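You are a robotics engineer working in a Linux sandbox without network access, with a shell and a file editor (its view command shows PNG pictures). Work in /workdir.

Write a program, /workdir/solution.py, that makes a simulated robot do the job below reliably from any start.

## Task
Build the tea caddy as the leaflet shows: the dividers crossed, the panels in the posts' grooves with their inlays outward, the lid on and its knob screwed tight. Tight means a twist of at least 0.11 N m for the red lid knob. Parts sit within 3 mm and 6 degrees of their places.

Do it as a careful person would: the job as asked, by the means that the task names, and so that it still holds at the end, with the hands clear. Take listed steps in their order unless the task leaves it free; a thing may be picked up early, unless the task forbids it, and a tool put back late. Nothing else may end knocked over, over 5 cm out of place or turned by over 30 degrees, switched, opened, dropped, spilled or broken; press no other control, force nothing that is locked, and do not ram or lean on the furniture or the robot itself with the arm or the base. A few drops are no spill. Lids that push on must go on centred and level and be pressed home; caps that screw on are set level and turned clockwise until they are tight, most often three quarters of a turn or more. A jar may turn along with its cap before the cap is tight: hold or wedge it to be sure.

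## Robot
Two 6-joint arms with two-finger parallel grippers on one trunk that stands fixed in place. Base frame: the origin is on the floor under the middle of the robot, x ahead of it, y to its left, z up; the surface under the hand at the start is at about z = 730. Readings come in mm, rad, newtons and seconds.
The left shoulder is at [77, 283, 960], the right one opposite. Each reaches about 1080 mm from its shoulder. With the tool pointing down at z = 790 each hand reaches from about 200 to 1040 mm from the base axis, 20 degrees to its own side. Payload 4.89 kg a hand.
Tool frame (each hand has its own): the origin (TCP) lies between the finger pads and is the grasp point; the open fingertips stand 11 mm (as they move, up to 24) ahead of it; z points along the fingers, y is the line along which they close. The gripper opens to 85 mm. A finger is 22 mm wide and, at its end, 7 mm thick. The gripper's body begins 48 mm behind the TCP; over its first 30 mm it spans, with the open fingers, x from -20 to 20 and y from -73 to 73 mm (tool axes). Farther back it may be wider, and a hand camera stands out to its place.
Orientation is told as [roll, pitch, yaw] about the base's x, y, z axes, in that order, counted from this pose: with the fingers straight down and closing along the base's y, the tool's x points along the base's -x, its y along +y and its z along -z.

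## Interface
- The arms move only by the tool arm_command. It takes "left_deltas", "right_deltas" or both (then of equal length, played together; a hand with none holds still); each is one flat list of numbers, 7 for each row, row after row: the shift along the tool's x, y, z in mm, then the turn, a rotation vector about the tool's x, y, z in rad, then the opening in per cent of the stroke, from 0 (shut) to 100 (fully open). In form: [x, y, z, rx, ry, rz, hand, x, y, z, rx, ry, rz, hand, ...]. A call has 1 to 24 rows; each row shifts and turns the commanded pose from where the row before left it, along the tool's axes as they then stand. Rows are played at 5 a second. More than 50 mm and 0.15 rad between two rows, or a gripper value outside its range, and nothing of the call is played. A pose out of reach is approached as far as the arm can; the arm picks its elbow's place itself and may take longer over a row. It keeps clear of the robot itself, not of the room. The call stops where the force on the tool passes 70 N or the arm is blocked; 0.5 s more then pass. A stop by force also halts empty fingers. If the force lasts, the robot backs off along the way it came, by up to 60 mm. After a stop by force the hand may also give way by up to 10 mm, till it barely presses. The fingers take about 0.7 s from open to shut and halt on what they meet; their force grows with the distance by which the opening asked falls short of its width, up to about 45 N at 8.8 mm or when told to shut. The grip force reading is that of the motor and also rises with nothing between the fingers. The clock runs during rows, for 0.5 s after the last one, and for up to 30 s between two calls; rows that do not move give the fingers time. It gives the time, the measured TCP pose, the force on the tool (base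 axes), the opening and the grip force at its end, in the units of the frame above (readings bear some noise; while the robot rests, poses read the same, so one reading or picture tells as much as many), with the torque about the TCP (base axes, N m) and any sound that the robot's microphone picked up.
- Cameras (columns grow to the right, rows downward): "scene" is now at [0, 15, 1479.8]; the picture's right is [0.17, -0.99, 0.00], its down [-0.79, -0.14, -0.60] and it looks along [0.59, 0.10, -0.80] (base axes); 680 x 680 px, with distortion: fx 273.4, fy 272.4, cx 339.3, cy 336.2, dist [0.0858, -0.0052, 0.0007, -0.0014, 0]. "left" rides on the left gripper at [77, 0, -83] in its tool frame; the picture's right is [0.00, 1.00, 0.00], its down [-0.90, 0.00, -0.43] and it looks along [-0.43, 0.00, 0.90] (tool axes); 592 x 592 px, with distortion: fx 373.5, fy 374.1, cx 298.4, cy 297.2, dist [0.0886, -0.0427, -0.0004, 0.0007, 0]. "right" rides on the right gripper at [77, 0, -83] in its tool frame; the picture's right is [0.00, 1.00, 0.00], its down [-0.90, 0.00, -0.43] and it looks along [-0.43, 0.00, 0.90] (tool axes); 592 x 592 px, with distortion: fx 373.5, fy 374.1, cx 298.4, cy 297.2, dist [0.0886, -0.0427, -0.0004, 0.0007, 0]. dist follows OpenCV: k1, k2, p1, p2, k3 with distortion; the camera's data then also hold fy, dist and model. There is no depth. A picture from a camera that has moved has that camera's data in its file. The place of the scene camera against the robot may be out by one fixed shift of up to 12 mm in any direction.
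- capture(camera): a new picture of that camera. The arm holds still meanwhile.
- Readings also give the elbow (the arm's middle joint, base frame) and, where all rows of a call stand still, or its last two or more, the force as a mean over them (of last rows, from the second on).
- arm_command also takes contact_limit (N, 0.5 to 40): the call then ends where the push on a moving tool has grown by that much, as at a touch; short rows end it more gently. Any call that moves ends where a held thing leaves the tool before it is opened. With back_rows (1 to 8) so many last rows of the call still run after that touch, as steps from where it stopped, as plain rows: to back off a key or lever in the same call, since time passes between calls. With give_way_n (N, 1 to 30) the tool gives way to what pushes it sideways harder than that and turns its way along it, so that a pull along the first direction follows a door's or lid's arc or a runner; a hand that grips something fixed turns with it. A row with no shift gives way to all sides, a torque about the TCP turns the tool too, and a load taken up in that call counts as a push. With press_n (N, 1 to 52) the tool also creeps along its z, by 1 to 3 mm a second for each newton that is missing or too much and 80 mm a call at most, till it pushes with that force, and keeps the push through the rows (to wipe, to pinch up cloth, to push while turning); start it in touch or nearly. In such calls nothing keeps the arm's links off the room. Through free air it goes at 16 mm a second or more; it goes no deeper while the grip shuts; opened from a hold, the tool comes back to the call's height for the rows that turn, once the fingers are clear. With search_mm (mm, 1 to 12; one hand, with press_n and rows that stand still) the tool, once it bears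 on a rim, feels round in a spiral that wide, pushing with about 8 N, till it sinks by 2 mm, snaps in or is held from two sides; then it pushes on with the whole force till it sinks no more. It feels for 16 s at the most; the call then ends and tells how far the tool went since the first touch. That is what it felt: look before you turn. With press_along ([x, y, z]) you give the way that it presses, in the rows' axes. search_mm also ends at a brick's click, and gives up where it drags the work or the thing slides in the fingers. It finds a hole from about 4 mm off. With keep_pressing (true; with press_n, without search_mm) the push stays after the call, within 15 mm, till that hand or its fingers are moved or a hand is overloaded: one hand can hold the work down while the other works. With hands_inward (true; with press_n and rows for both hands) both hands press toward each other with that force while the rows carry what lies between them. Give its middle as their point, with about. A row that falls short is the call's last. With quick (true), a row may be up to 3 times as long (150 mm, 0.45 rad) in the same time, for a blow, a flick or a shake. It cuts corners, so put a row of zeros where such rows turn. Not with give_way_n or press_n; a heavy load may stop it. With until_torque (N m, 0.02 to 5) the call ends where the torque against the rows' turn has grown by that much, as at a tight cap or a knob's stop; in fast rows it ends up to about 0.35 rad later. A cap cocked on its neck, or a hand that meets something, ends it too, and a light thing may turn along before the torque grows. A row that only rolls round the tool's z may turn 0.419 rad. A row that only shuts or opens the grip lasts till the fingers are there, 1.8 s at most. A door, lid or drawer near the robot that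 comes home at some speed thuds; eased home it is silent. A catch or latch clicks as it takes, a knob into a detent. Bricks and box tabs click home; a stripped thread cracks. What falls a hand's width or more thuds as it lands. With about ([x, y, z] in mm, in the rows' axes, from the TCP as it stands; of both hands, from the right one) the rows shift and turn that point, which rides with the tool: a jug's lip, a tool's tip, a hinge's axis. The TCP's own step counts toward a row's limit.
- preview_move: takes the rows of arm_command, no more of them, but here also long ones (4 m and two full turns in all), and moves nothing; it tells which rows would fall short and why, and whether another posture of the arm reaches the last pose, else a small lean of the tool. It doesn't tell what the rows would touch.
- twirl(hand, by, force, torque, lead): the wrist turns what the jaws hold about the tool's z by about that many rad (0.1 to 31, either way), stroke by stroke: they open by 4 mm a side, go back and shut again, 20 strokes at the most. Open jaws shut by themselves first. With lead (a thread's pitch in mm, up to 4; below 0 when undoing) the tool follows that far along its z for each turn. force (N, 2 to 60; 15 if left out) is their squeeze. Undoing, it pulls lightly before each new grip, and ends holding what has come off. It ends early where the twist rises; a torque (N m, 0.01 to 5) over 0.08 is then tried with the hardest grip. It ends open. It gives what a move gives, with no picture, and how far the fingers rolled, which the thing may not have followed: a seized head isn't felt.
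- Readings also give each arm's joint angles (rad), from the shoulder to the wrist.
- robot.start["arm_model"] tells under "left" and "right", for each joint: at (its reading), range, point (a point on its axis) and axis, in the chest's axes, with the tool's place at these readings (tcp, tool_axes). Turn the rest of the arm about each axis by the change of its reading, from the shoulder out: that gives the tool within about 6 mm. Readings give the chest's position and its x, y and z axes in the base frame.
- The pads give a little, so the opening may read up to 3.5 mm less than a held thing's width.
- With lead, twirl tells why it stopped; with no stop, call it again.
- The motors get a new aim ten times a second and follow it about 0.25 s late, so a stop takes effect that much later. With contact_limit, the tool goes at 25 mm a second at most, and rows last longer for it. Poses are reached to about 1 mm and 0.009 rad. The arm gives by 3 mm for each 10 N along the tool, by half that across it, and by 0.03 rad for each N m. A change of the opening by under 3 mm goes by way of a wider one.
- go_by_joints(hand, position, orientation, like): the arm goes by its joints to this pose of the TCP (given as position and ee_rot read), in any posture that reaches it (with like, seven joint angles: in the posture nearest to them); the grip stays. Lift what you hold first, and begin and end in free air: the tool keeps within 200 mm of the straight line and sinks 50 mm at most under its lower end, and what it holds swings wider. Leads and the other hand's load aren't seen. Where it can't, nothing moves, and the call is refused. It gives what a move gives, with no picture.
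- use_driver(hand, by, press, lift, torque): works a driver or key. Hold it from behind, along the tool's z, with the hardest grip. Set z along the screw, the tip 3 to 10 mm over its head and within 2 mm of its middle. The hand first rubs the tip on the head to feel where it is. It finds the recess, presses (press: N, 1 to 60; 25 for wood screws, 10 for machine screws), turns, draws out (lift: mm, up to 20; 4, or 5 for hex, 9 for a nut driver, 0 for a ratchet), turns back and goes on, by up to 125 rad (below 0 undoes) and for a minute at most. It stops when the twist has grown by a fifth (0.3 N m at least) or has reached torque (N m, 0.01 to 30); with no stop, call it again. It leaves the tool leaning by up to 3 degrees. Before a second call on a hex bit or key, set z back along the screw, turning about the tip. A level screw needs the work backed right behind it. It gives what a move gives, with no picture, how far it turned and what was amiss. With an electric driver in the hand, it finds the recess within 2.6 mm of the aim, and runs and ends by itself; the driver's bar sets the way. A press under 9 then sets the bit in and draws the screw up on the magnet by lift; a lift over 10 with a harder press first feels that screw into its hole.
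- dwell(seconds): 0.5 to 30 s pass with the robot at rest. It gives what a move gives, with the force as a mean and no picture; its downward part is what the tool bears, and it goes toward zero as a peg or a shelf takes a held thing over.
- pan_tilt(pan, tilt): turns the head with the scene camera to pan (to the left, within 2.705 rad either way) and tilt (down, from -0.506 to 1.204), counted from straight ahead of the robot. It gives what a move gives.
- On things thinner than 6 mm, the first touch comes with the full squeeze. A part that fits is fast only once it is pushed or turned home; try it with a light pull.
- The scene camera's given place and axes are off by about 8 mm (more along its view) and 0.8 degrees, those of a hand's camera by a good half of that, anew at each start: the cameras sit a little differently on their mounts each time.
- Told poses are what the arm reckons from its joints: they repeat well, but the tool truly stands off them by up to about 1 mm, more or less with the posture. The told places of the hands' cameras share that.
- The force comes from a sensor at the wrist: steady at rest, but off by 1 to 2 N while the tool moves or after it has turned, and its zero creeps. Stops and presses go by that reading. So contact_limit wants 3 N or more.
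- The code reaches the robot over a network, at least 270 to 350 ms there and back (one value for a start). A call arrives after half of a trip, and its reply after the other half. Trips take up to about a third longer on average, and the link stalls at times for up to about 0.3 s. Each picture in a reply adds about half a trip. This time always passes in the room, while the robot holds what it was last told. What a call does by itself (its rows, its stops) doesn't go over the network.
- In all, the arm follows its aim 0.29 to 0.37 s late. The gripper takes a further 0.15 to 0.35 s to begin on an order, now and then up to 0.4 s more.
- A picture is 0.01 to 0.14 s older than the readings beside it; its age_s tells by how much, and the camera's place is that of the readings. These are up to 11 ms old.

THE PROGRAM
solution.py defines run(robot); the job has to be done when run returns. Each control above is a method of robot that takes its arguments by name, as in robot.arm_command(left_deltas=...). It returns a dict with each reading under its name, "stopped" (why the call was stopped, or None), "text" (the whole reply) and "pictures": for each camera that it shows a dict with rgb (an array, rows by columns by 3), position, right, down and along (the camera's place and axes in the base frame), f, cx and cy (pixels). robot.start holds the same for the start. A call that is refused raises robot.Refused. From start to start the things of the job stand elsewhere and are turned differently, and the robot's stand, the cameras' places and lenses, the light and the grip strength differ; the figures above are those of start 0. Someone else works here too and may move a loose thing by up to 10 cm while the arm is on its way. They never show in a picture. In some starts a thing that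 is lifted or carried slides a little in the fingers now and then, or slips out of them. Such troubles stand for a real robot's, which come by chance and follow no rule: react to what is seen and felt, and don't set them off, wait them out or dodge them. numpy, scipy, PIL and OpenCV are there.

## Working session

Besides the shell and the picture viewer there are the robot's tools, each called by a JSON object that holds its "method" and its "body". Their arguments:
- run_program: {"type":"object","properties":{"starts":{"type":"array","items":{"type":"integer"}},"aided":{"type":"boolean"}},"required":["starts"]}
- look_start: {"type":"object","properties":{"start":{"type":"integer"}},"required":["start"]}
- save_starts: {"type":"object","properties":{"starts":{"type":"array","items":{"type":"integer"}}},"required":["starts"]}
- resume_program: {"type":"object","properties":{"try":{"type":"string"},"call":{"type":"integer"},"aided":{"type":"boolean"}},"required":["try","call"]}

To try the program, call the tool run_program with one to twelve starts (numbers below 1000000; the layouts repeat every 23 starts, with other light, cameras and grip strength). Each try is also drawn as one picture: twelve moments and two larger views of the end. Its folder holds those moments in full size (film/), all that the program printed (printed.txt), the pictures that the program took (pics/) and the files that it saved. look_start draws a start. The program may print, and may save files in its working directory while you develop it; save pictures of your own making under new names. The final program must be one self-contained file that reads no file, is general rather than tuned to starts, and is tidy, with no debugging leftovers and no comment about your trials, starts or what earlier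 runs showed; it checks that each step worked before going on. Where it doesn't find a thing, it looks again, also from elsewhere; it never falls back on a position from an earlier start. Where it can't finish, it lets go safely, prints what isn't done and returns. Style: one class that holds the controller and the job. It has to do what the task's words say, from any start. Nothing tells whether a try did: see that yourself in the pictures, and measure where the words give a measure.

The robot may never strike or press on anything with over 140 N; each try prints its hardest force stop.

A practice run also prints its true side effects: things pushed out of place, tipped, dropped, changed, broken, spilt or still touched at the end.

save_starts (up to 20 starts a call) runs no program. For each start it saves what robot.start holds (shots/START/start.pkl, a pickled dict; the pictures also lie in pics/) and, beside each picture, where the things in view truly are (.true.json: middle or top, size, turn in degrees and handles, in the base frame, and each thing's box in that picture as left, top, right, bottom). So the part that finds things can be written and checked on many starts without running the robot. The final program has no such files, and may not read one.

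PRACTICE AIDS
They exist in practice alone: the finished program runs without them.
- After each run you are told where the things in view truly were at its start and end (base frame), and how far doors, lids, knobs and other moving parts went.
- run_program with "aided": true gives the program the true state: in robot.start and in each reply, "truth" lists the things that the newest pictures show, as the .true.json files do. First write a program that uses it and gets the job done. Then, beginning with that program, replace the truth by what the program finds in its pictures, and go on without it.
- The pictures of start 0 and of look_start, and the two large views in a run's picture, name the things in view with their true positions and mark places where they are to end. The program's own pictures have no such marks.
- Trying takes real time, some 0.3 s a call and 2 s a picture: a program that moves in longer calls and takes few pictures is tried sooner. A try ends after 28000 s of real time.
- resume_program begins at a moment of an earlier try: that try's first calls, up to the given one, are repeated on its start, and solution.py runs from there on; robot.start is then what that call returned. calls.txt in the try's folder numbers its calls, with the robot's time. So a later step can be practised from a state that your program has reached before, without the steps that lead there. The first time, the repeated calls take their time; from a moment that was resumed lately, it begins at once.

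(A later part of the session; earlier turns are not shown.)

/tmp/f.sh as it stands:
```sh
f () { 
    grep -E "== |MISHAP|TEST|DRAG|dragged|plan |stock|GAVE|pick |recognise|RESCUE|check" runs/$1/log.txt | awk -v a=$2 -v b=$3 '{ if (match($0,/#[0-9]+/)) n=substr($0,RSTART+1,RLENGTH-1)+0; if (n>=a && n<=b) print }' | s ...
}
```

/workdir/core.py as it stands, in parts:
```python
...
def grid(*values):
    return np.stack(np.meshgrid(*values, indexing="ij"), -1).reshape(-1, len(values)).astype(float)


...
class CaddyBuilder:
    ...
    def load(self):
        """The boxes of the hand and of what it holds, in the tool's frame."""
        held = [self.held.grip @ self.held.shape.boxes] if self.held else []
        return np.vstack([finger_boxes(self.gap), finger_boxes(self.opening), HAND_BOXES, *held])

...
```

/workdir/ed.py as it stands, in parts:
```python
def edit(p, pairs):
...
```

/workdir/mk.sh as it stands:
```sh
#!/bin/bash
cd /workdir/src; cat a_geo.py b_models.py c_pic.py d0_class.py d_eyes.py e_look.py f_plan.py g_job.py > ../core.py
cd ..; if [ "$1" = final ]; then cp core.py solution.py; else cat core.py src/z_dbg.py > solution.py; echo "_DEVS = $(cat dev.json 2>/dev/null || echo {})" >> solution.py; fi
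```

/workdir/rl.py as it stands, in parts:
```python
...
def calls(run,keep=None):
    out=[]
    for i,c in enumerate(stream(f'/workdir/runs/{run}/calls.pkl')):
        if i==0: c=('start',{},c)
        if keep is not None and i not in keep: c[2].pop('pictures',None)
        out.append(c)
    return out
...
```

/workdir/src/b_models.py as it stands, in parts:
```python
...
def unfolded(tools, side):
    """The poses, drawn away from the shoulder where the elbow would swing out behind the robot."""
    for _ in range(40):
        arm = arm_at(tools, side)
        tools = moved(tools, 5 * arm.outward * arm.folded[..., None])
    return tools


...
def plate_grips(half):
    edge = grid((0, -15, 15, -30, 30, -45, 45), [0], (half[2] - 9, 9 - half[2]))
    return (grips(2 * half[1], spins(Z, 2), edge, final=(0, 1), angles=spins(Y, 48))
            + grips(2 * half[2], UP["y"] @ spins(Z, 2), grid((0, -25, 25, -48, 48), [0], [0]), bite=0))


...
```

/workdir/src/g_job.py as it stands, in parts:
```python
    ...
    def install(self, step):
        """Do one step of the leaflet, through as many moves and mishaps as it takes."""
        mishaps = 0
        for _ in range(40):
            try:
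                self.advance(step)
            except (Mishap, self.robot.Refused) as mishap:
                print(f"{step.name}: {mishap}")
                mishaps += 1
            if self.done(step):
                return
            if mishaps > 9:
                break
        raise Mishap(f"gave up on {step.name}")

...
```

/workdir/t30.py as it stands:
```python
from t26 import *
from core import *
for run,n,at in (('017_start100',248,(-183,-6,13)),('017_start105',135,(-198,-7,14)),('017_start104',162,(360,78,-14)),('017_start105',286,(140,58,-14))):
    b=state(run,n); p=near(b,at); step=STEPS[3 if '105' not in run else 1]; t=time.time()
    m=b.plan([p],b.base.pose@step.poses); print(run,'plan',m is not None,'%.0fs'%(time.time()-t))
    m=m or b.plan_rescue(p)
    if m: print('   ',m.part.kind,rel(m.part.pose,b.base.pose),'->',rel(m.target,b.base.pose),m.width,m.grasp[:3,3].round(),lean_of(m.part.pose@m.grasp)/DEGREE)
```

View /workdir/runs/020_start205/film.png

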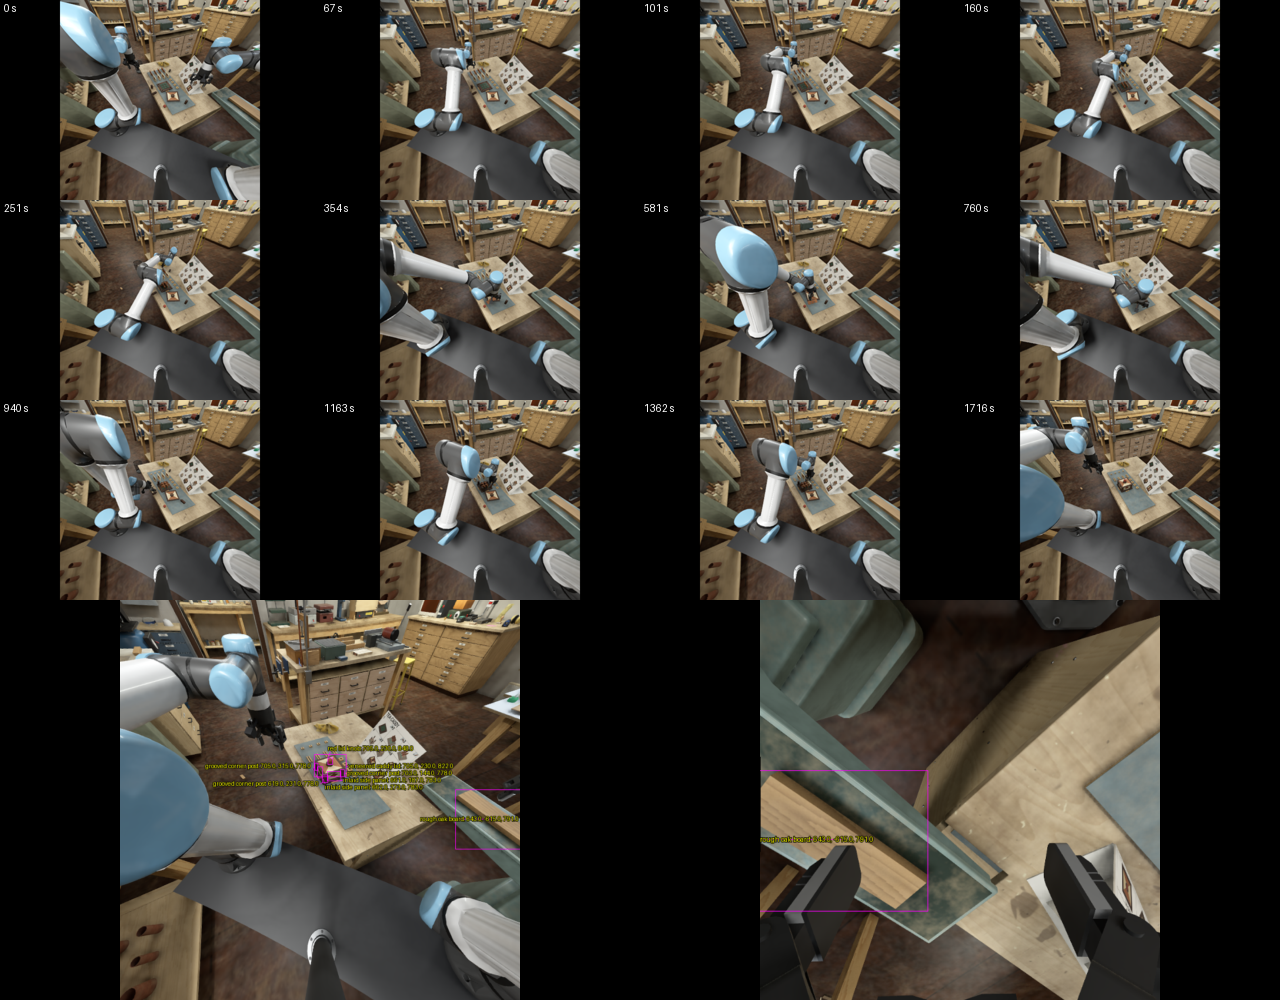

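```bash
cd /workdir; source /tmp/f.sh; f 020_start205 70 360
```

```text
 #72 check [-0.7 0.3 0.0] [-0.0 -0.0 -0.1] True
#72 == 2 an upper divider
 #72 pick divider [-324.8 70.8 4.3] [-179.7 0.0 0.1] final w 5.0 tcp [2. -0. -26.] lean 8>8
 #78 MISHAP Mishap('the divider slipped out of the fingers')
 #82 recognise divider 7 [-324.7 70.7 3.4] [-0.3 -179.9 0.0] up [0. -0. -1.] seen True q 0.4 c 0.8 
 #86 recognise divider 7 [-324.9 70.4 3.6] [-0.3 -179.9 0.0] up [0. -0. -1.] seen True q 0.4 c 0.9 
 #86 pick divider [-324.9 70.4 3.6] [-0.3 -179.9 0.0] final w 5.0 tcp [-2. 0. -26.] lean 8>7
 #109 check [0.3 0.2 -0.0] [-0.0 -0.0 0.2] True
#109 == 3 an upper divider
 #109 pick divider [-324.8 138.8 4.3] [-179.5 0.0 0.1] REST [340. -42. 4.] [142.8 -109.5 -0.] w 5.0 tcp [21. -0. -25.] lean 23>22
 #115 MISHAP Mishap('the divider slipped out of the fingers')
 #119 recognise divider 6 [-295.2 140.6 3.7] [172.7 0.0 -0.0] up [-0. 0.1 -0.9] seen True q 0.4 c 0.7 
 #123 recognise divider 6 [-295.5 140.6 3.9] [0.0 -179.5 11.5] up [0. -0.1 -0.9] seen True q 0.4 c 0.8 
 #123 pick divider [-295.5 140.6 3.9] [0.0 -179.5 11.5] REST [340. -42. 4.] [142.8 -109.5 -0.] w 5.0 tcp [-8. 0. -24.] lean 31>30
 #139 recognise divider 6 [338.9 -43.5 3.8] [-142.5 109.7 -0.0] up [-0. -0. -1.] seen True q 0.4 c 0.8 
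 #143 recognise divider 6 [338.8 -43.5 3.5] [-109.8 -142.5 0.0] up [0. -0. -1.] seen True q 0.4 c 0.9 
 #143 pick divider [338.8 -43.5 3.5] [-109.8 -142.5 0.0] final w 5.0 tcp [-0. 0. -26.] lean 0>0
 #150 MISHAP Mishap('the divider slipped out of the fingers')
 #154 recognise divider 6 [243.6 -47.2 1.0] [-74.3 60.6 -60.7] up [0. -1. 0.] seen True q 0.4 c 0.6 
 #158 recognise divider 7 [243.6 -47.2 1.1] [-74.4 60.7 -60.7] up [0. -1. -0.] seen True q 0.4 c 0.7 
 #158 pick divider [243.6 -47.2 1.1] [-74.4 60.7 -60.7] REST [260. 138. 39.5] [-58.0 -75.7 -58.0] w 40.0 tcp [64. -22. -0.] lean 45>45
 #164 MISHAP Mishap('the fingers missed the divider')
 #169 recognise divider 7 [245.1 -43.1 1.2] [-74.2 61.0 -61.0] up [0. -1. -0.] seen True q 0.4 c 0.6 
 #173 recognise divider 7 [244.9 -43.2 1.1] [-74.3 61.0 -61.0] up [0. -1. -0.] seen True q 0.4 c 0.7 
 #173 pick divider [244.9 -43.2 1.1] [-74.3 61.0 -61.0] REST [340. -42. 39.5] [-80.1 -61.5 -80.1] w 40.0 tcp [64. -22. -0.] lean 45>45
 #179 MISHAP Mishap('the fingers missed the divider')
 #184 recognise divider 7 [247.9 -38.9 0.9] [-75.1 59.0 -59.1] up [0. -1. 0.] seen True q 0.4 c 0.6 
 #188 recognise divider 7 [247.8 -39.1 1.2] [-75.1 59.1 -59.0] up [-0. -1. 0.] seen True q 0.4 c 0.8 
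 #188 pick divider [247.8 -39.1 1.2] [-75.1 59.1 -59.0] REST [340. -42. 39.5] [100.8 -41.7 100.8] w 40.0 tcp [64. -22. 0.] lean 45>45
 #194 MISHAP Mishap('the fingers missed the divider')
 #199 recognise divider 7 [253.4 -32.3 1.2] [-72.2 64.2 -64.4] up [0. -1. 0.] seen True q 0.4 c 0.6 
 #203 recognise divider 7 [253.3 -32.1 1.0] [-72.1 64.2 -64.4] up [0. -1. 0.] seen True q 0.4 c 0.8 
 #203 DRAG divider [253.3 -32.1 1.0] [-72.1 64.2 -64.4]
 #210 dragged to [349.3 -7.2 -1.1] [-72.1 64.2 -64.4]
 #214 recognise divider 7 [267.7 -27.3 -1.8] [82.7 80.6 70.5] up [0.1 0.9 -0.2] seen True q 0.4 c 0.7 
 #218 recognise divider 7 [267.7 -27.4 -1.8] [-76.8 79.0 -52.9] up [-0.1 -0.9 -0.2] seen True q 0.4 c 0.8 
 #218 plan False 0s
 #218 RESCUE True
 #218 pick divider [267.7 -27.4 -1.8] [-76.8 79.0 -52.9] REST [260. 138. -1.5] [-103.2 15.0 -0.9] w 39.9424565220497 tcp [-47. -18. -5.] lean 0>0
 #224 MISHAP Mishap('the divider slipped out of the fingers')
 #228 recognise divider 7 [264.9 -30.5 -4.7] [-76.9 90.2 -61.5] up [-0.0 -0.9 -0.3] seen False q 0.4 c 0.7 
 #232 recognise divider 7 [264.9 -30.4 -4.8] [-76.8 90.1 -61.5] up [-0.0 -0.9 -0.3] seen False q 0.4 c 0.7 
 #250 recognise lid 1 [180.9 9.8 1.1] [-0.1 -0.0 -104.1] up [0. -0. 1.] seen True q 0.4 c 0.8 
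 #250 recognise panel 1 [-185.2 70.8 11.6] [0.1 0.0 -0.1] up [-0. 0. 1.] seen True q 0.4 c 0.9 
 #250 recognise panel 1 [-185.2 2.8 11.6] [0.1 0.0 -0.0] up [-0. 0. 1.] seen True q 0.4 c 0.8 
 #250 recognise panel 1 [-183.6 138.8 11.5] [0.2 0.0 -0.0] up [-0. 0.0 1.] seen True q 0.3 c 0.8 
 #250 recognise panel 1 [-185.3 -65.1 11.5] [-0.0 0.0 -0.0] up [-0. -0. 1.] seen True q 0.4 c 0.8 
 #250 recognise divider 2 [228.6 -28.2 -10.5] [8.1 125.2 123.4] up [0.0 1. -0.0] seen False q 0.1 c 0.5 
 #250 recognise divider 4 [264.5 -30.1 -5.1] [-77.0 90.3 -61.4] up [-0.0 -0.9 -0.3] seen True q 0.4 c 0.8 
 #250 recognise post 1 [-288.8 242.7 -13.9] [-37.8 -84.5 -37.8] up [1. 0. -0.0] seen True q 0.4 c 0.8 
 #250 recognise post 1 [342.7 92.1 16.9] [-0.0 0.3 22.3] up [-0.0 -0. 1.] seen True q 0.4 c 0.8 
 #250 recognise post 1 [-46.6 -163.1 8.5] [-0.6 0.3 -177.5] up [0.0 -0. 1.] seen True q 0.5 c 0.8 
 #250 recognise post 2 [48.1 -164.6 -13.4] [89.3 10.3 9.7] up [-0.0 1. 0.] seen True q 0.4 c 0.7 
 #250 recognise knob 3 [276.4 -138.0 -10.0] [-0.3 -0.3 -175.7] up [0. 0. 1.] seen True q 0.4 c 0.8 
#250 stock: missing [] leaflet [46.7 266.9]
 #250 plan False 0s
 #254 recognise divider 3 [264.8 -30.3 -5.2] [-76.7 90.1 -61.6] up [-0.0 -0.9 -0.3] seen True q 0.4 c 0.8 
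 #254 plan False 0s
 #254 RESCUE True
 #254 pick divider [264.8 -30.3 -5.2] [-76.7 90.1 -61.6] REST [340. -22. -4.7] [-93.2 64.3 -42.7] w 39.4082690196132 tcp [-46. -25. -9.] lean 0>0
 #260 MISHAP Mishap('the fingers missed the divider')
 #265 recognise divider 6 [271.6 -31.0 -14.0] [-61.4 80.4 -80.2] up [-0. -1. -0.] seen True q 0.4 c 0.8 
 #269 recognise divider 6 [271.7 -31.1 -13.7] [-61.3 80.4 -80.3] up [-0. -1. -0.] seen True q 0.4 c 0.9 
 #269 plan False 0s
 #269 RESCUE False
 #269 DRAG divider [271.7 -31.1 -13.7] [-61.3 80.4 -80.3]
 #275 dragged to [318.6 -19.0 -13.6] [-61.3 80.4 -80.3]
 #279 recognise divider 6 [319. -19.2 -13.6] [-61.3 80.4 -80.3] up [-0. -1. -0.] seen True q 0.4 c 0.8 
 #283 recognise divider 6 [319.0 -19.1 -13.7] [-61.2 80.4 -80.4] up [-0. -1. 0.] seen True q 0.4 c 0.9 
 #283 pick divider [319.0 -19.1 -13.7] [-61.2 80.4 -80.4] REST [380. 258. 30.5] [-23.5 -87.7 -23.5] w 40.0 tcp [15. -23. 0.] lean 45>45
 #308 recognise divider 6 [380.1 258.0 30.3] [-110.0 29.9 110.0] up [-1. -0. 0.] seen True q 0.3 c 0.8 
 #312 recognise divider 6 [380.1 258.1 30.1] [-110.0 29.9 110.] up [-1. -0. -0.] seen True q 0.3 c 0.9 
 #312 pick divider [380.1 258.1 30.1] [-110.0 29.9 110.] REST [340. -22. 4.] [166.3 -68.8 -0.] w 5.0 tcp [-56. 0. -22.] lean 45>45
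 #327 recognise divider 6 [339.9 -20.8 3.7] [-165.5 69.0 -0.8] up [0. -0.0 -1.] seen True q 0.4 c 0.8 
 #331 recognise divider 6 [339.4 -20.8 3.9] [68.9 166.1 0.4] up [0. 0.0 -1.] seen True q 0.4 c 0.9 
 #331 pick divider [339.4 -20.8 3.9] [68.9 166.1 0.4] final w 5.0 tcp [0. 0. -26.] lean 0>0
 #360 check [0.7 -0.3 -0.1] [0.0 -0.0 -0.1] True
#360 == 4 a post
```

```bash
cd /workdir; cat src/d0_class.py src/e_look.py
```

```text
# ---------------------------------------------------------------- the controller and the job

SURFACE = 730.0                                   # about the table's height
SWAY = (0.3, 0.3, 0.3, 0.001, 0.001, 0.001)       # error of a camera's told pose
TURN_STEP = 0.5 * DEGREE                          # the arm takes whole millimetres and half degrees
SKEWS = (0, 0.22, -0.22)                          # rad, by which shutting fingers may turn a part
TWIST = 0.17                                      # N m, to tighten the knob
HOPS = [0.12 * k ** 0.75 * np.array([np.cos(2.4 * k), np.sin(2.4 * k)]) for k in range(22)]   # a spiral


class Mishap(Exception):
    """A step did not go as planned."""


class CaddyBuilder:
    def __init__(self, robot):
        self.robot, self.reading = robot, robot.start
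        self.random = np.random.default_rng(0)
        self.side, self.opening, self.held, self.astray = 1, STROKE, None, None
        self.mount, self.bias = np.zeros(6), np.zeros((2, 3))
        self.board_tint = np.array([4.85, -0.02, -0.07])
        self.base = Record(shape=BASE, pose=None)
        self.leaflet = Record(shape=LEAFLET, pose=None)
        self.parts = [Record(kind=kind, shape=shape, pose=None, trail=[], sure=False, misses=0, step=None)
                      for kind, shape in PARTS.items() for _ in range(1 if kind in ("lid", "knob") else 4)]
        self.lid, self.knob = self.parts[0], self.parts[-1]

    # ------------------------------------------------------------ moving

    @property
    def hand(self):
        return "left" if self.side > 0 else "right"

    @property
    def gap(self):
        return float(np.clip(self.reading[self.hand + "_finger_gap"], 0, STROKE))

    @property
    def told_tool(self):
        turn = Rotation.from_euler("xyz", self.reading[self.hand + "_ee_rot"]).as_rotvec()
        return frame(self.reading[self.hand + "_position"], turn) @ DOWN

    @property
    def tool(self):
        """The TCP's pose, set right by the last picture."""
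        return moved(self.told_tool, *self.bias)

    def play(self, poses, **options):
        """Lead the TCP through the poses; return why the arm stopped short, or None."""
        start = self.tool
        steps = inv(np.array([start, *poses[:-1]])) @ np.array(poses)
        rows = np.column_stack([steps[:, :3, 3], turn_of(steps),
                                np.full(len(steps), 100 * self.opening / STROKE)])
        for first in range(0, len(rows), 24):
            deltas = {self.hand + "_deltas": rows[first:first + 24].ravel().tolist()}
            self.reading = self.robot.arm_command(**deltas, **options)
            if self.reading["stopped"]:
                break
        if self.held:
            self.held.pose = self.tool @ self.held.grip
            if self.gap < 0.6 * self.held.least:
                part, self.held = self.held, None
                ends = np.insert([self.tool[:2, 3], start[:2, 3]], 2, self.base.pose[2, 3], axis=1)
                part.pose, *part.trail = frame(ends, turn_of(part.pose))
                raise Mishap(f"the {part.kind} slipped out of the fingers")
        return self.reading["stopped"]

    def glide(self, poses):
        """A move through free air."""
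        stopped = self.play(poses)
        if stopped:
            raise Mishap(stopped)

    def grip(self, opening):
        self.opening = float(np.clip(opening, 0, STROKE))
        self.play([self.tool])

    def rise(self, height):
        count = int(height // 30) + 1
        self.glide(moved(self.tool, np.outer(np.ceil(np.arange(1, count + 1) * height / count), Z)))

    def lower(self, steps, limit):
        """Go down by these steps, in whole millimetres; return whether something was touched."""
        return bool(self.play(moved(self.tool, -np.outer(np.cumsum(steps), Z)), contact_limit=limit))

    def load(self):
        """The boxes of the hand and of what it holds, in the tool's frame."""
        held = [self.held.grip @ self.held.shape.boxes] if self.held else []
        return np.vstack([finger_boxes(self.gap), finger_boxes(self.opening), HAND_BOXES, *held])

    def lifted(self, tools):
        """The poses, raised where need be so that hand and load pass over every part."""
        tops = heights(self.solids(self.leaflet, self.held))[1]
        ceiling = max(tops.max(), self.base.pose[2, 3] + 55) + 18
        lowest = heights(tools[..., None, :, :] @ self.load())[0].min(-1)
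        return moved(tools, np.maximum(ceiling - lowest, 0)[..., None] * Z)

    def passable(self, tools):
        leaflet, load = self.leaflet.pose @ LEAFLET.boxes, self.load()
        return all(clearance(np.vstack([tool @ load, link_boxes(tool, self.side)]), leaflet) > 4
                   for tool in tools)

    def get_clear(self):
        height = self.lifted(self.tool)[2, 3] - self.tool[2, 3]
        if height > 3:
            self.rise(height)

    def travel(self, goal):
        """Go up, then over everything to above the goal, round the leaflet if need be."""
        self.get_clear()
        end = self.lifted(goal)
        middle = tool_line(self.tool, end, self.side)
        middle = middle[len(middle) // 2]
        detours = [[moved(middle, self.base.pose[:3, :3] @ (0, -aside, up))]
                   for aside, up in ((60, 0), (130, 0), (130, 120), (220, 120))]
        for detour in [[]] + detours:
            stations = [self.tool, *detour, end]
            path = np.vstack([tool_line(a, b, self.side) for a, b in zip(stations, stations[1:])])
            path = unfolded(self.lifted(path), self.side)
            if self.passable(path[:-1]):
                ahead = [self.tool, *path]
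                return self.glide(np.vstack([tool_line(a, b, self.side) for a, b in zip(ahead, path)]))
        raise Mishap("there is no free way past the leaflet")

    def park(self):
        """Lift the hand and draw it back to its own side."""
        self.opening = STROKE
        high = moved(self.tool, Z * max(0, 1080 - self.tool[2, 3]))
        rest = frame((450, 420 * self.side, 1080)) @ DOWN
        self.glide([*tool_line(self.tool, high, self.side), *tool_line(high, rest, self.side)])

    # ------------------------------------------------------------ looking

    def adopt(self, view):
        """Take the tool's pose from the view's."""
        tool, told = view.pose @ inv(CAMERA @ frame(self.mount[:3], self.mount[3:])), self.told_tool
        self.bias = tool[:3, 3] - told[:3, 3], turn_of(tool @ inv(told))
        view.fingers = tool @ finger_boxes(max(self.gap - 1.5, 0))
        if self.held:
            self.held.pose = tool @ self.held.grip

    def look(self, by_base=False):
        """A picture from where the hand is; by_base makes the base in it the measure of all."""
        picture = self.robot.capture(camera=self.hand)["pictures"][self.hand]
        view = self.make_view(picture, self.mount)
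        self.adopt(view)
        if by_base:
            self.fit(self.base, [view], sway=3 * np.array(SWAY), radii=(5, 3, 2))
            self.adopt(view)
        self.grade(view)
        return view

    def bearing(self, point):
        """The direction from the shoulder to a point."""
        return np.arctan2(point[1] - 420 * self.side, point[0] - 60)

    def look_at(self, point, distance, bearing, dip, subject=None, by_base=False):
        """A picture of a point, from as near to the wanted direction as the arm can get."""
        changes = grid(np.arange(-120, 121, 12) * DEGREE, np.arange(-24, 33, 8) * DEGREE, (1, 0.8, 1.25))
        changes = changes[np.argsort(abs(changes - (0, 0, 1)) @ (1, 1.5, 1.5))]
        tools = (frame(point, np.outer(bearing + changes[:, 0], Z))
                 @ frame(turn=np.outer(dip + changes[:, 1] - QUARTER, Y)) @ DOWN
                 @ frame(np.outer(-distance * changes[:, 2], Z), QUARTER * Z) @ inv(CAMERA))
        self.opening, solids = STROKE, self.solids(subject, self.base)
        tools = self.lifted(tools)
        arm = arm_at(tools, self.side)
        tools = tools[arm.able & (arm.reach < 795) & (abs(arm.roll) < 2.6) & (lean_of(tools) < 0.9)]
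        for fussy, tool in product((bool(subject), False), tools):
            blocked = fussy and hidden(solids, (tool @ CAMERA)[:3, 3], point[None] + 10 * Z)[0]
            if not blocked and self.passable([tool]):
                self.travel(tool)
                return self.look(by_base)
        raise Mishap("no viewpoint is in reach")

    def find_board(self):
        """Find the base with the head camera, choose the arm for the job and park the other."""
        picture = self.robot.start["pictures"]["scene"]
        for pan in (0.0, 0.6, -0.6, None):
            self.base.pose = self.board_in(self.make_view(picture, np.zeros(6)))
            if self.base.pose is not None:
                break
            if pan is None:
                raise Mishap("the work board was not found")
            for self.side in (1, -1):
                self.park()
            self.reading = self.robot.pan_tilt(pan=pan, tilt=0.9)
            picture = self.robot.capture(camera="scene")["pictures"]["scene"]
        self.side = -1 if self.base.pose[1, 3] > 0 else 1
        self.park()
        self.side = -self.side
        # Until the leaflet is found it may stand anywhere behind the board.
        self.leaflet.pose = self.base.pose @ frame((0, 240, TABLE_TOP)) @ np.diag([1.6, 1, 1, 1])

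    def circle_base(self):
        """Views from all round the base, which fix its pose and the camera's mount."""
        views = []
        for turn, dip, distance in ((0, 65, 300), (-90, 82, 240), (-90, 48, 240), (0, 45, 240),
                                    (90, 48, 240), (90, 82, 240)):
            middle = self.base.pose[:3, 3]
            view = self.look_at(middle, distance, self.bearing(middle) + turn * DEGREE, dip * DEGREE)
            seen = self.sight_base(view)
            if seen is not None and not views:
                self.base.pose = frame([*seen[:2, 3], middle[2]], turn_of(seen) * Z)
                seen = self.sight_base(view)
            if seen is not None:
                views.append(view)
        if len(views) < 4:
            raise Mishap("the hand camera does not show the base")
        self.calibrate(views)
        return views

    def sweep(self, turn=0):
        """Views of the whole table: where each aims and which way it looks, in the jig's frame."""
        aims = ((400, -50, 125), (210, -80, 125), (-20, -110, 115), (-255, -50, 115), (-255, 100, 130),
                (-220, 210, 170), (-20, 230, 150), (190, 210, 170), (400, 180, 160))
        yaw = turn_of(self.base.pose)[2]
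        return [self.look_at(placed(self.base.pose, np.array([[x, y, 0]]))[0], 330,
                             yaw + (bearing + turn) * DEGREE, 55 * DEGREE) for x, y, bearing in aims]

    def take_stock(self, views):
        """Find every part that is not built in yet."""
        self.find_leaflet(views)
        loose = [part for part in self.parts if not part.step]
        for part in loose:
            part.pose = None
        for part in loose:
            polls = self.polls(part, views)
            for search in (self.search_racks, self.search_ground, self.search_askew):
                if poses := search(part, polls, self.base.pose[:3, 3], 600):
                    self.recognise(part, polls, poses)
                    part.sure = search == self.search_racks
                    if part.seen:
                        break
                    part.pose = None

    def look_round(self):
        self.astray = None
        self.take_stock(self.sweep(self.random.uniform(-40, 40)))

    def side_views(self, part, distance, turn=0):
        place = part.pose[:3, 3]
        return [self.look_at(place, distance, self.bearing(place) + side * DEGREE, 52 * DEGREE, part)
                for side in (turn - 45, turn + 45)]

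    def find_near(self, part):
        """Look closely at a part from two sides; if it has strayed, first from afar and from more."""
        rounds, views = [(190, 120, 0.25), (300, 250, np.inf), (190, 120, 0.25), (220, 80, 0.15)], []
        for distance, within, enough in rounds[part is self.astray:]:
            known = part.pose
            views += self.side_views(part, distance, self.random.uniform(-40, 40) if views else 0)
            self.identify(part, views, within)
            part.sure = part.seen and part.quality > enough and gap_between(part.pose, known)[0] < 50
            if not part.seen:
                part.pose = known
            if part.sure or not part.seen and distance > 200:
                return

    def find(self, part):
        """Look for a part where it was, then where it may have fallen, then everywhere."""
        places, part.trail = [part.pose, *part.trail], []
        for part.pose in places:
            with suppress(Mishap):
                self.find_near(part)
            if part.sure:
                return
        self.look_round()
```

```bash
cd /workdir; awk '{ if (match($0,/#[0-9]+/)) n=substr($0,RSTART+1,RLENGTH-1)+0; if (n>=158 && n<=165 || n>=203 && n<=224|| n>=254 && n<=260) print }' runs/020_start205/log.txt | cut -c1-220; python3 - <<'E'
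import pickle
f=open('runs/020_start205/calls.pkl','rb'); pickle.load(f); n=0
while True:
    try: name,k,r=pickle.load(f)
    except EOFError: break
    n+=1
    if 160<=n<=165 or 176<=n<=180 or 191<=n<=195: print(n,name,r.get('left_finger_gap'),r.get('left_gripper_force'),r.get('left_force'),r.get('left_position'))
    if n>200: break
E
export OMP_NUM_THREADS=1; python3 rl.py 420 3 020_start205:156,158,160,171,212,216
```

```text
     #158 t328 cpu52 recognise divider 7 [243.66 -47.24   1.16] [-74.47  60.73 -60.7 ] up [ 0. -1. -0.] seen True q 0.44 c 0.79 
   #158 t328 cpu53 pick divider [243.66 -47.24   1.16] [-74.47  60.73 -60.7 ] REST [260.  138.   39.5] [-58.09 -75.74 -58.09] w 40.0 tcp [ 64. -22.  -0.] lean 45>45 roll -14>68 reach 226>620
     #160 t336 cpu53 track divider [ 0.11  0.1  -0.08] [ 0.03 -0.01  0.07] seen True  n 213 q 0.42 
      #162 t343 cpu53 play 13 {'contact_limit': 7} F [-0.4, 0.1, 0.6] gap 54.4  tool [-0.43 -0.11 -1.69] [ 0.  0. -0.]
   #164 t346 cpu53 MISHAP Mishap('the fingers missed the divider')
     #203 t434 cpu71 recognise divider 7 [253.38 -32.19   1.03] [-72.16  64.28 -64.46] up [ 0. -1.  0.] seen True q 0.42 c 0.80 
   #203 t434 cpu71 DRAG divider [253.38 -32.19   1.03] [-72.16  64.28 -64.46]
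      #206 t447 cpu71 play 21 {'contact_limit': 4} F [0.2, -0.2, 0.8] gap 0.0 stopped in row 20 (left hand): the force on the tool changed by as muc tool [ 0.44  0.72 -7.2 ] [ 0.   -0.06 -0.06]
      #209 t460 cpu71 play 51 {'contact_limit': 15} F [-0.4, 0.6, -0.1] gap 0.0  tool [1.   1.15 0.21] [-0.11 -0.06 -0.06]
   #210 t461 cpu71 dragged to [349.39  -7.26  -1.17] [-72.16  64.28 -64.46]
     #214 t468 cpu77 recognise divider 7 [267.7  -27.39  -1.83] [82.79 80.66 70.53] up [ 0.13  0.96 -0.25] seen True q 0.42 c 0.73 
     #218 t481 cpu88 recognise divider 7 [267.71 -27.49  -1.8 ] [-76.88  79.06 -52.99] up [-0.13 -0.96 -0.25] seen True q 0.42 c 0.85 
   #218 t481 cpu88 plan False 0s
   #218 t481 cpu89 RESCUE True
   #218 t481 cpu89 pick divider [267.71 -27.49  -1.8 ] [-76.88  79.06 -52.99] REST [260.   138.    -1.55] [-103.22   15.06   -0.99] w 39.98424565220497 tcp [-47. -18.  -5.] lean 0>0 roll -14>61 reach 498>634
     #220 t496 cpu89 track divider [ 0.15  0.28 -0.15] [ 0.04 -0.01 -0.01] seen True  n 269 q 0.43 
      #222 t502 cpu89 play 12 {'contact_limit': 7} F [-0.6, -0.8, 0.3] gap 54.4  tool [-1.06 -0.01  0.7 ] [ 0.11  0.   -0.  ]
      #223 t503 cpu89 gap 11.5
   #224 t505 cpu89 MISHAP Mishap('the divider slipped out of the fingers')
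     #254 t585 cpu128 recognise divider 3 [264.84 -30.37  -5.23] [-76.73  90.1  -61.65] up [-0.04 -0.94 -0.33] seen True q 0.46 c 0.80 
   #254 t585 cpu128 plan False 0s
   #254 t585 cpu129 RESCUE True
   #254 t585 cpu129 pick divider [264.84 -30.37  -5.23] [-76.73  90.1  -61.65] REST [340.   -22.    -4.76] [-93.28  64.3  -42.78] w 39.43082690196132 tcp [-46. -25.  -9.] lean 0>0 roll -25>10 reach 494>498
     #256 t593 cpu129 track divider [0.14 0.27 0.06] [-0.08 -0.09 -0.1 ] seen True  n 264 q 0.44 
      #258 t599 cpu129 play 12 {'contact_limit': 7} F [0.4, -0.4, 0.4] gap 53.1  tool [0.03 0.28 0.7 ] [-0.  0. -0.]
   #260 t603 cpu129 MISHAP Mishap('the fingers missed the divider')
160 capture None None None None
161 arm_command 54.4 0.1 [-0.9, 0.8, -0.3] [445.8, 125.1, 845.1]
162 arm_command 54.4 0.1 [-0.4, 0.1, 0.6] [444.0, 126.5, 780.6]
163 arm_command 0.0 27.9 [-0.3, 0.5, 0.6] [444.0, 126.7, 780.4]
164 arm_command 54.0 0.1 [-0.2, 0.3, -0.1] [444.0, 126.7, 780.4]
165 arm_command 54.0 0.0 [0.3, 0.4, 0.4] [443.5, 126.3, 850.5]
176 arm_command 54.0 0.1 [-0.3, 0.1, 0.2] [447.1, 122.8, 845.6]
177 arm_command 54.0 0.2 [-0.1, 0.0, 0.3] [447.2, 122.6, 779.9]
178 arm_command 0.0 27.1 [0.3, -0.4, 0.1] [447.1, 122.6, 779.8]
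179 arm_command 54.0 0.2 [0.3, -0.5, 0.4] [447.1, 122.6, 779.8]
180 arm_command 54.0 0.1 [0.2, 0.4, -0.7] [446.5, 122.4, 850.3]
191 arm_command 54.0 0.1 [-0.4, 0.2, 0.1] [446.1, 114.8, 846.1]
192 arm_command 54.0 0.0 [0.4, 0.0, 0.1] [446.3, 114.8, 780.3]
193 arm_command 0.0 20.9 [0.0, 0.0, -0.3] [446.2, 114.9, 780.3]
194 arm_command 54.0 0.1 [-0.3, 0.2, 0.3] [446.2, 114.8, 780.3]
195 arm_command 54.0 0.0 [0.4, -0.2, -0.4] [446.3, 114.9, 849.8]
```

View /workdir/m1.png

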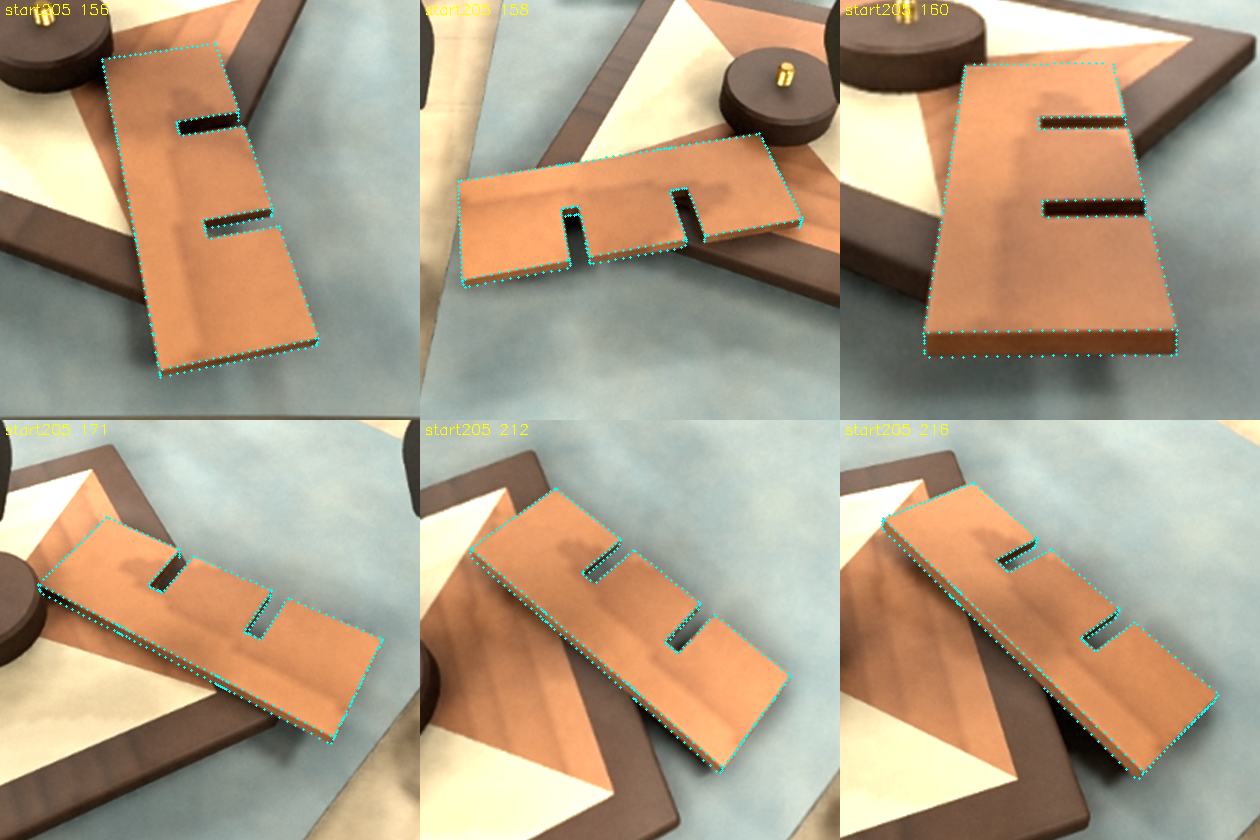

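```bash
cd /workdir; python3 - <<'E'
from ed import edit
edit('b_models.py', [("grid((0, -25, 25, -48, 48), [0], [0])","grid((0, -25, 25, -42, 42), [0], [0])")])
edit('g_job.py', [("for _ in range(40):\n            try:","for _ in range(70):\n            try:"),("if mishaps > 9:","if mishaps > 17:")])
E
echo '{}' > dev.json; ./mk.sh; export OMP_NUM_THREADS=1; timeout 500 python3 t30.py 2>&1 | tail -8; timeout 400 python3 mock.py 7 2>&1 | tail -3; cp -r src src_v7; for s in 200 201 202 203 204; do echo $s; grep -h -E "MISHAP|RESCUE|DRAG" runs/020_start$s/log.txt | cut -c1-120; grep -h twirl runs/020_start$s/log.txt | cut -c1-260; done; du -sh runs; df -h /workdir | tail -1
```

```text
017_start100 plan False 1s
    panel [-185.09    3.05   11.65] [ 0.07 -0.11 -0.17] -> [240.   258.     3.11] [ -0.03  -0.14 -90.17] 7.064363845703251 [ 0.  0. 47.] 1.4787793334710982e-06
017_start105 plan False 1s
    divider [-198.59   -6.85   14.04] [   0.      1.05 -179.52] -> [140.    58.     4.03] [ -0.41  -0.7  120.47] 5.469613538834297 [55. -0. 15.] 0.0
017_start104 plan True 1s
    divider [360.02  77.99 -13.92] [-72.93  63.53 -63.41] -> [340.   -2.   39.5] [-69.26  69.29  69.26] 40.0 [ 26. -23.  -0.] 45.01733517620819
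017_start105 plan True 0s
    divider [140.45  59.03 -13.65] [ 75.7  -58.38 -58.24] -> [340.  -42.   39.5] [ 69.27  69.29 -69.27] 40.0 [26. 23. -0.] 45.02469173435953
The caddy is built.
7 sim 757 s, 409 calls, cpu 80, picks 19, minc 99.0 14
200
   #121 t265 cpu34 MISHAP Mishap('the divider slipped out of the fingers')
   #156 t332 cpu42 MISHAP Mishap('the divider slipped out of the fingers')
      #542 twirl None ['fingers rolled: 9.006', 'strokes: 5']
      #544 twirl None ['fingers rolled: 9.006', 'strokes: 4']
      #546 twirl the twist at the wrist rose to the torque asked for ['fingers rolled: 7.069', 'strokes: 5']
201
   #97 t204 cpu23 MISHAP Mishap('the divider slipped out of the fingers')
   #372 t676 cpu53 MISHAP Mishap('the post slipped out of the fingers')
   #428 t797 cpu70 MISHAP Mishap('the panel slipped out of the fingers')
      #563 twirl None ['fingers rolled: 9.006', 'strokes: 5']
      #565 twirl None ['fingers rolled: 9.006', 'strokes: 4']
      #567 twirl the twist at the wrist rose to the torque asked for ['fingers rolled: 7.383', 'strokes: 5']
202
      #400 twirl None ['fingers rolled: 9.006', 'strokes: 5']
      #402 twirl None ['fingers rolled: 9.006', 'strokes: 4']
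      #404 twirl the twist at the wrist rose to the torque asked for ['fingers rolled: 7.313', 'strokes: 5']
203
      #581 twirl None ['fingers rolled: 9.006', 'strokes: 5']
      #583 twirl None ['fingers rolled: 9.006', 'strokes: 4']
      #585 twirl the twist at the wrist rose to the torque asked for ['fingers rolled: 7.33', 'strokes: 5']
204
      #447 twirl None ['fingers rolled: 9.006', 'strokes: 5']
      #449 twirl None ['fingers rolled: 9.006', 'strokes: 4']
      #451 twirl the twist at the wrist rose to the torque asked for ['fingers rolled: 7.383', 'strokes: 5']
12G	runs
/dev/vda        252G   14G   69G  17% /
```

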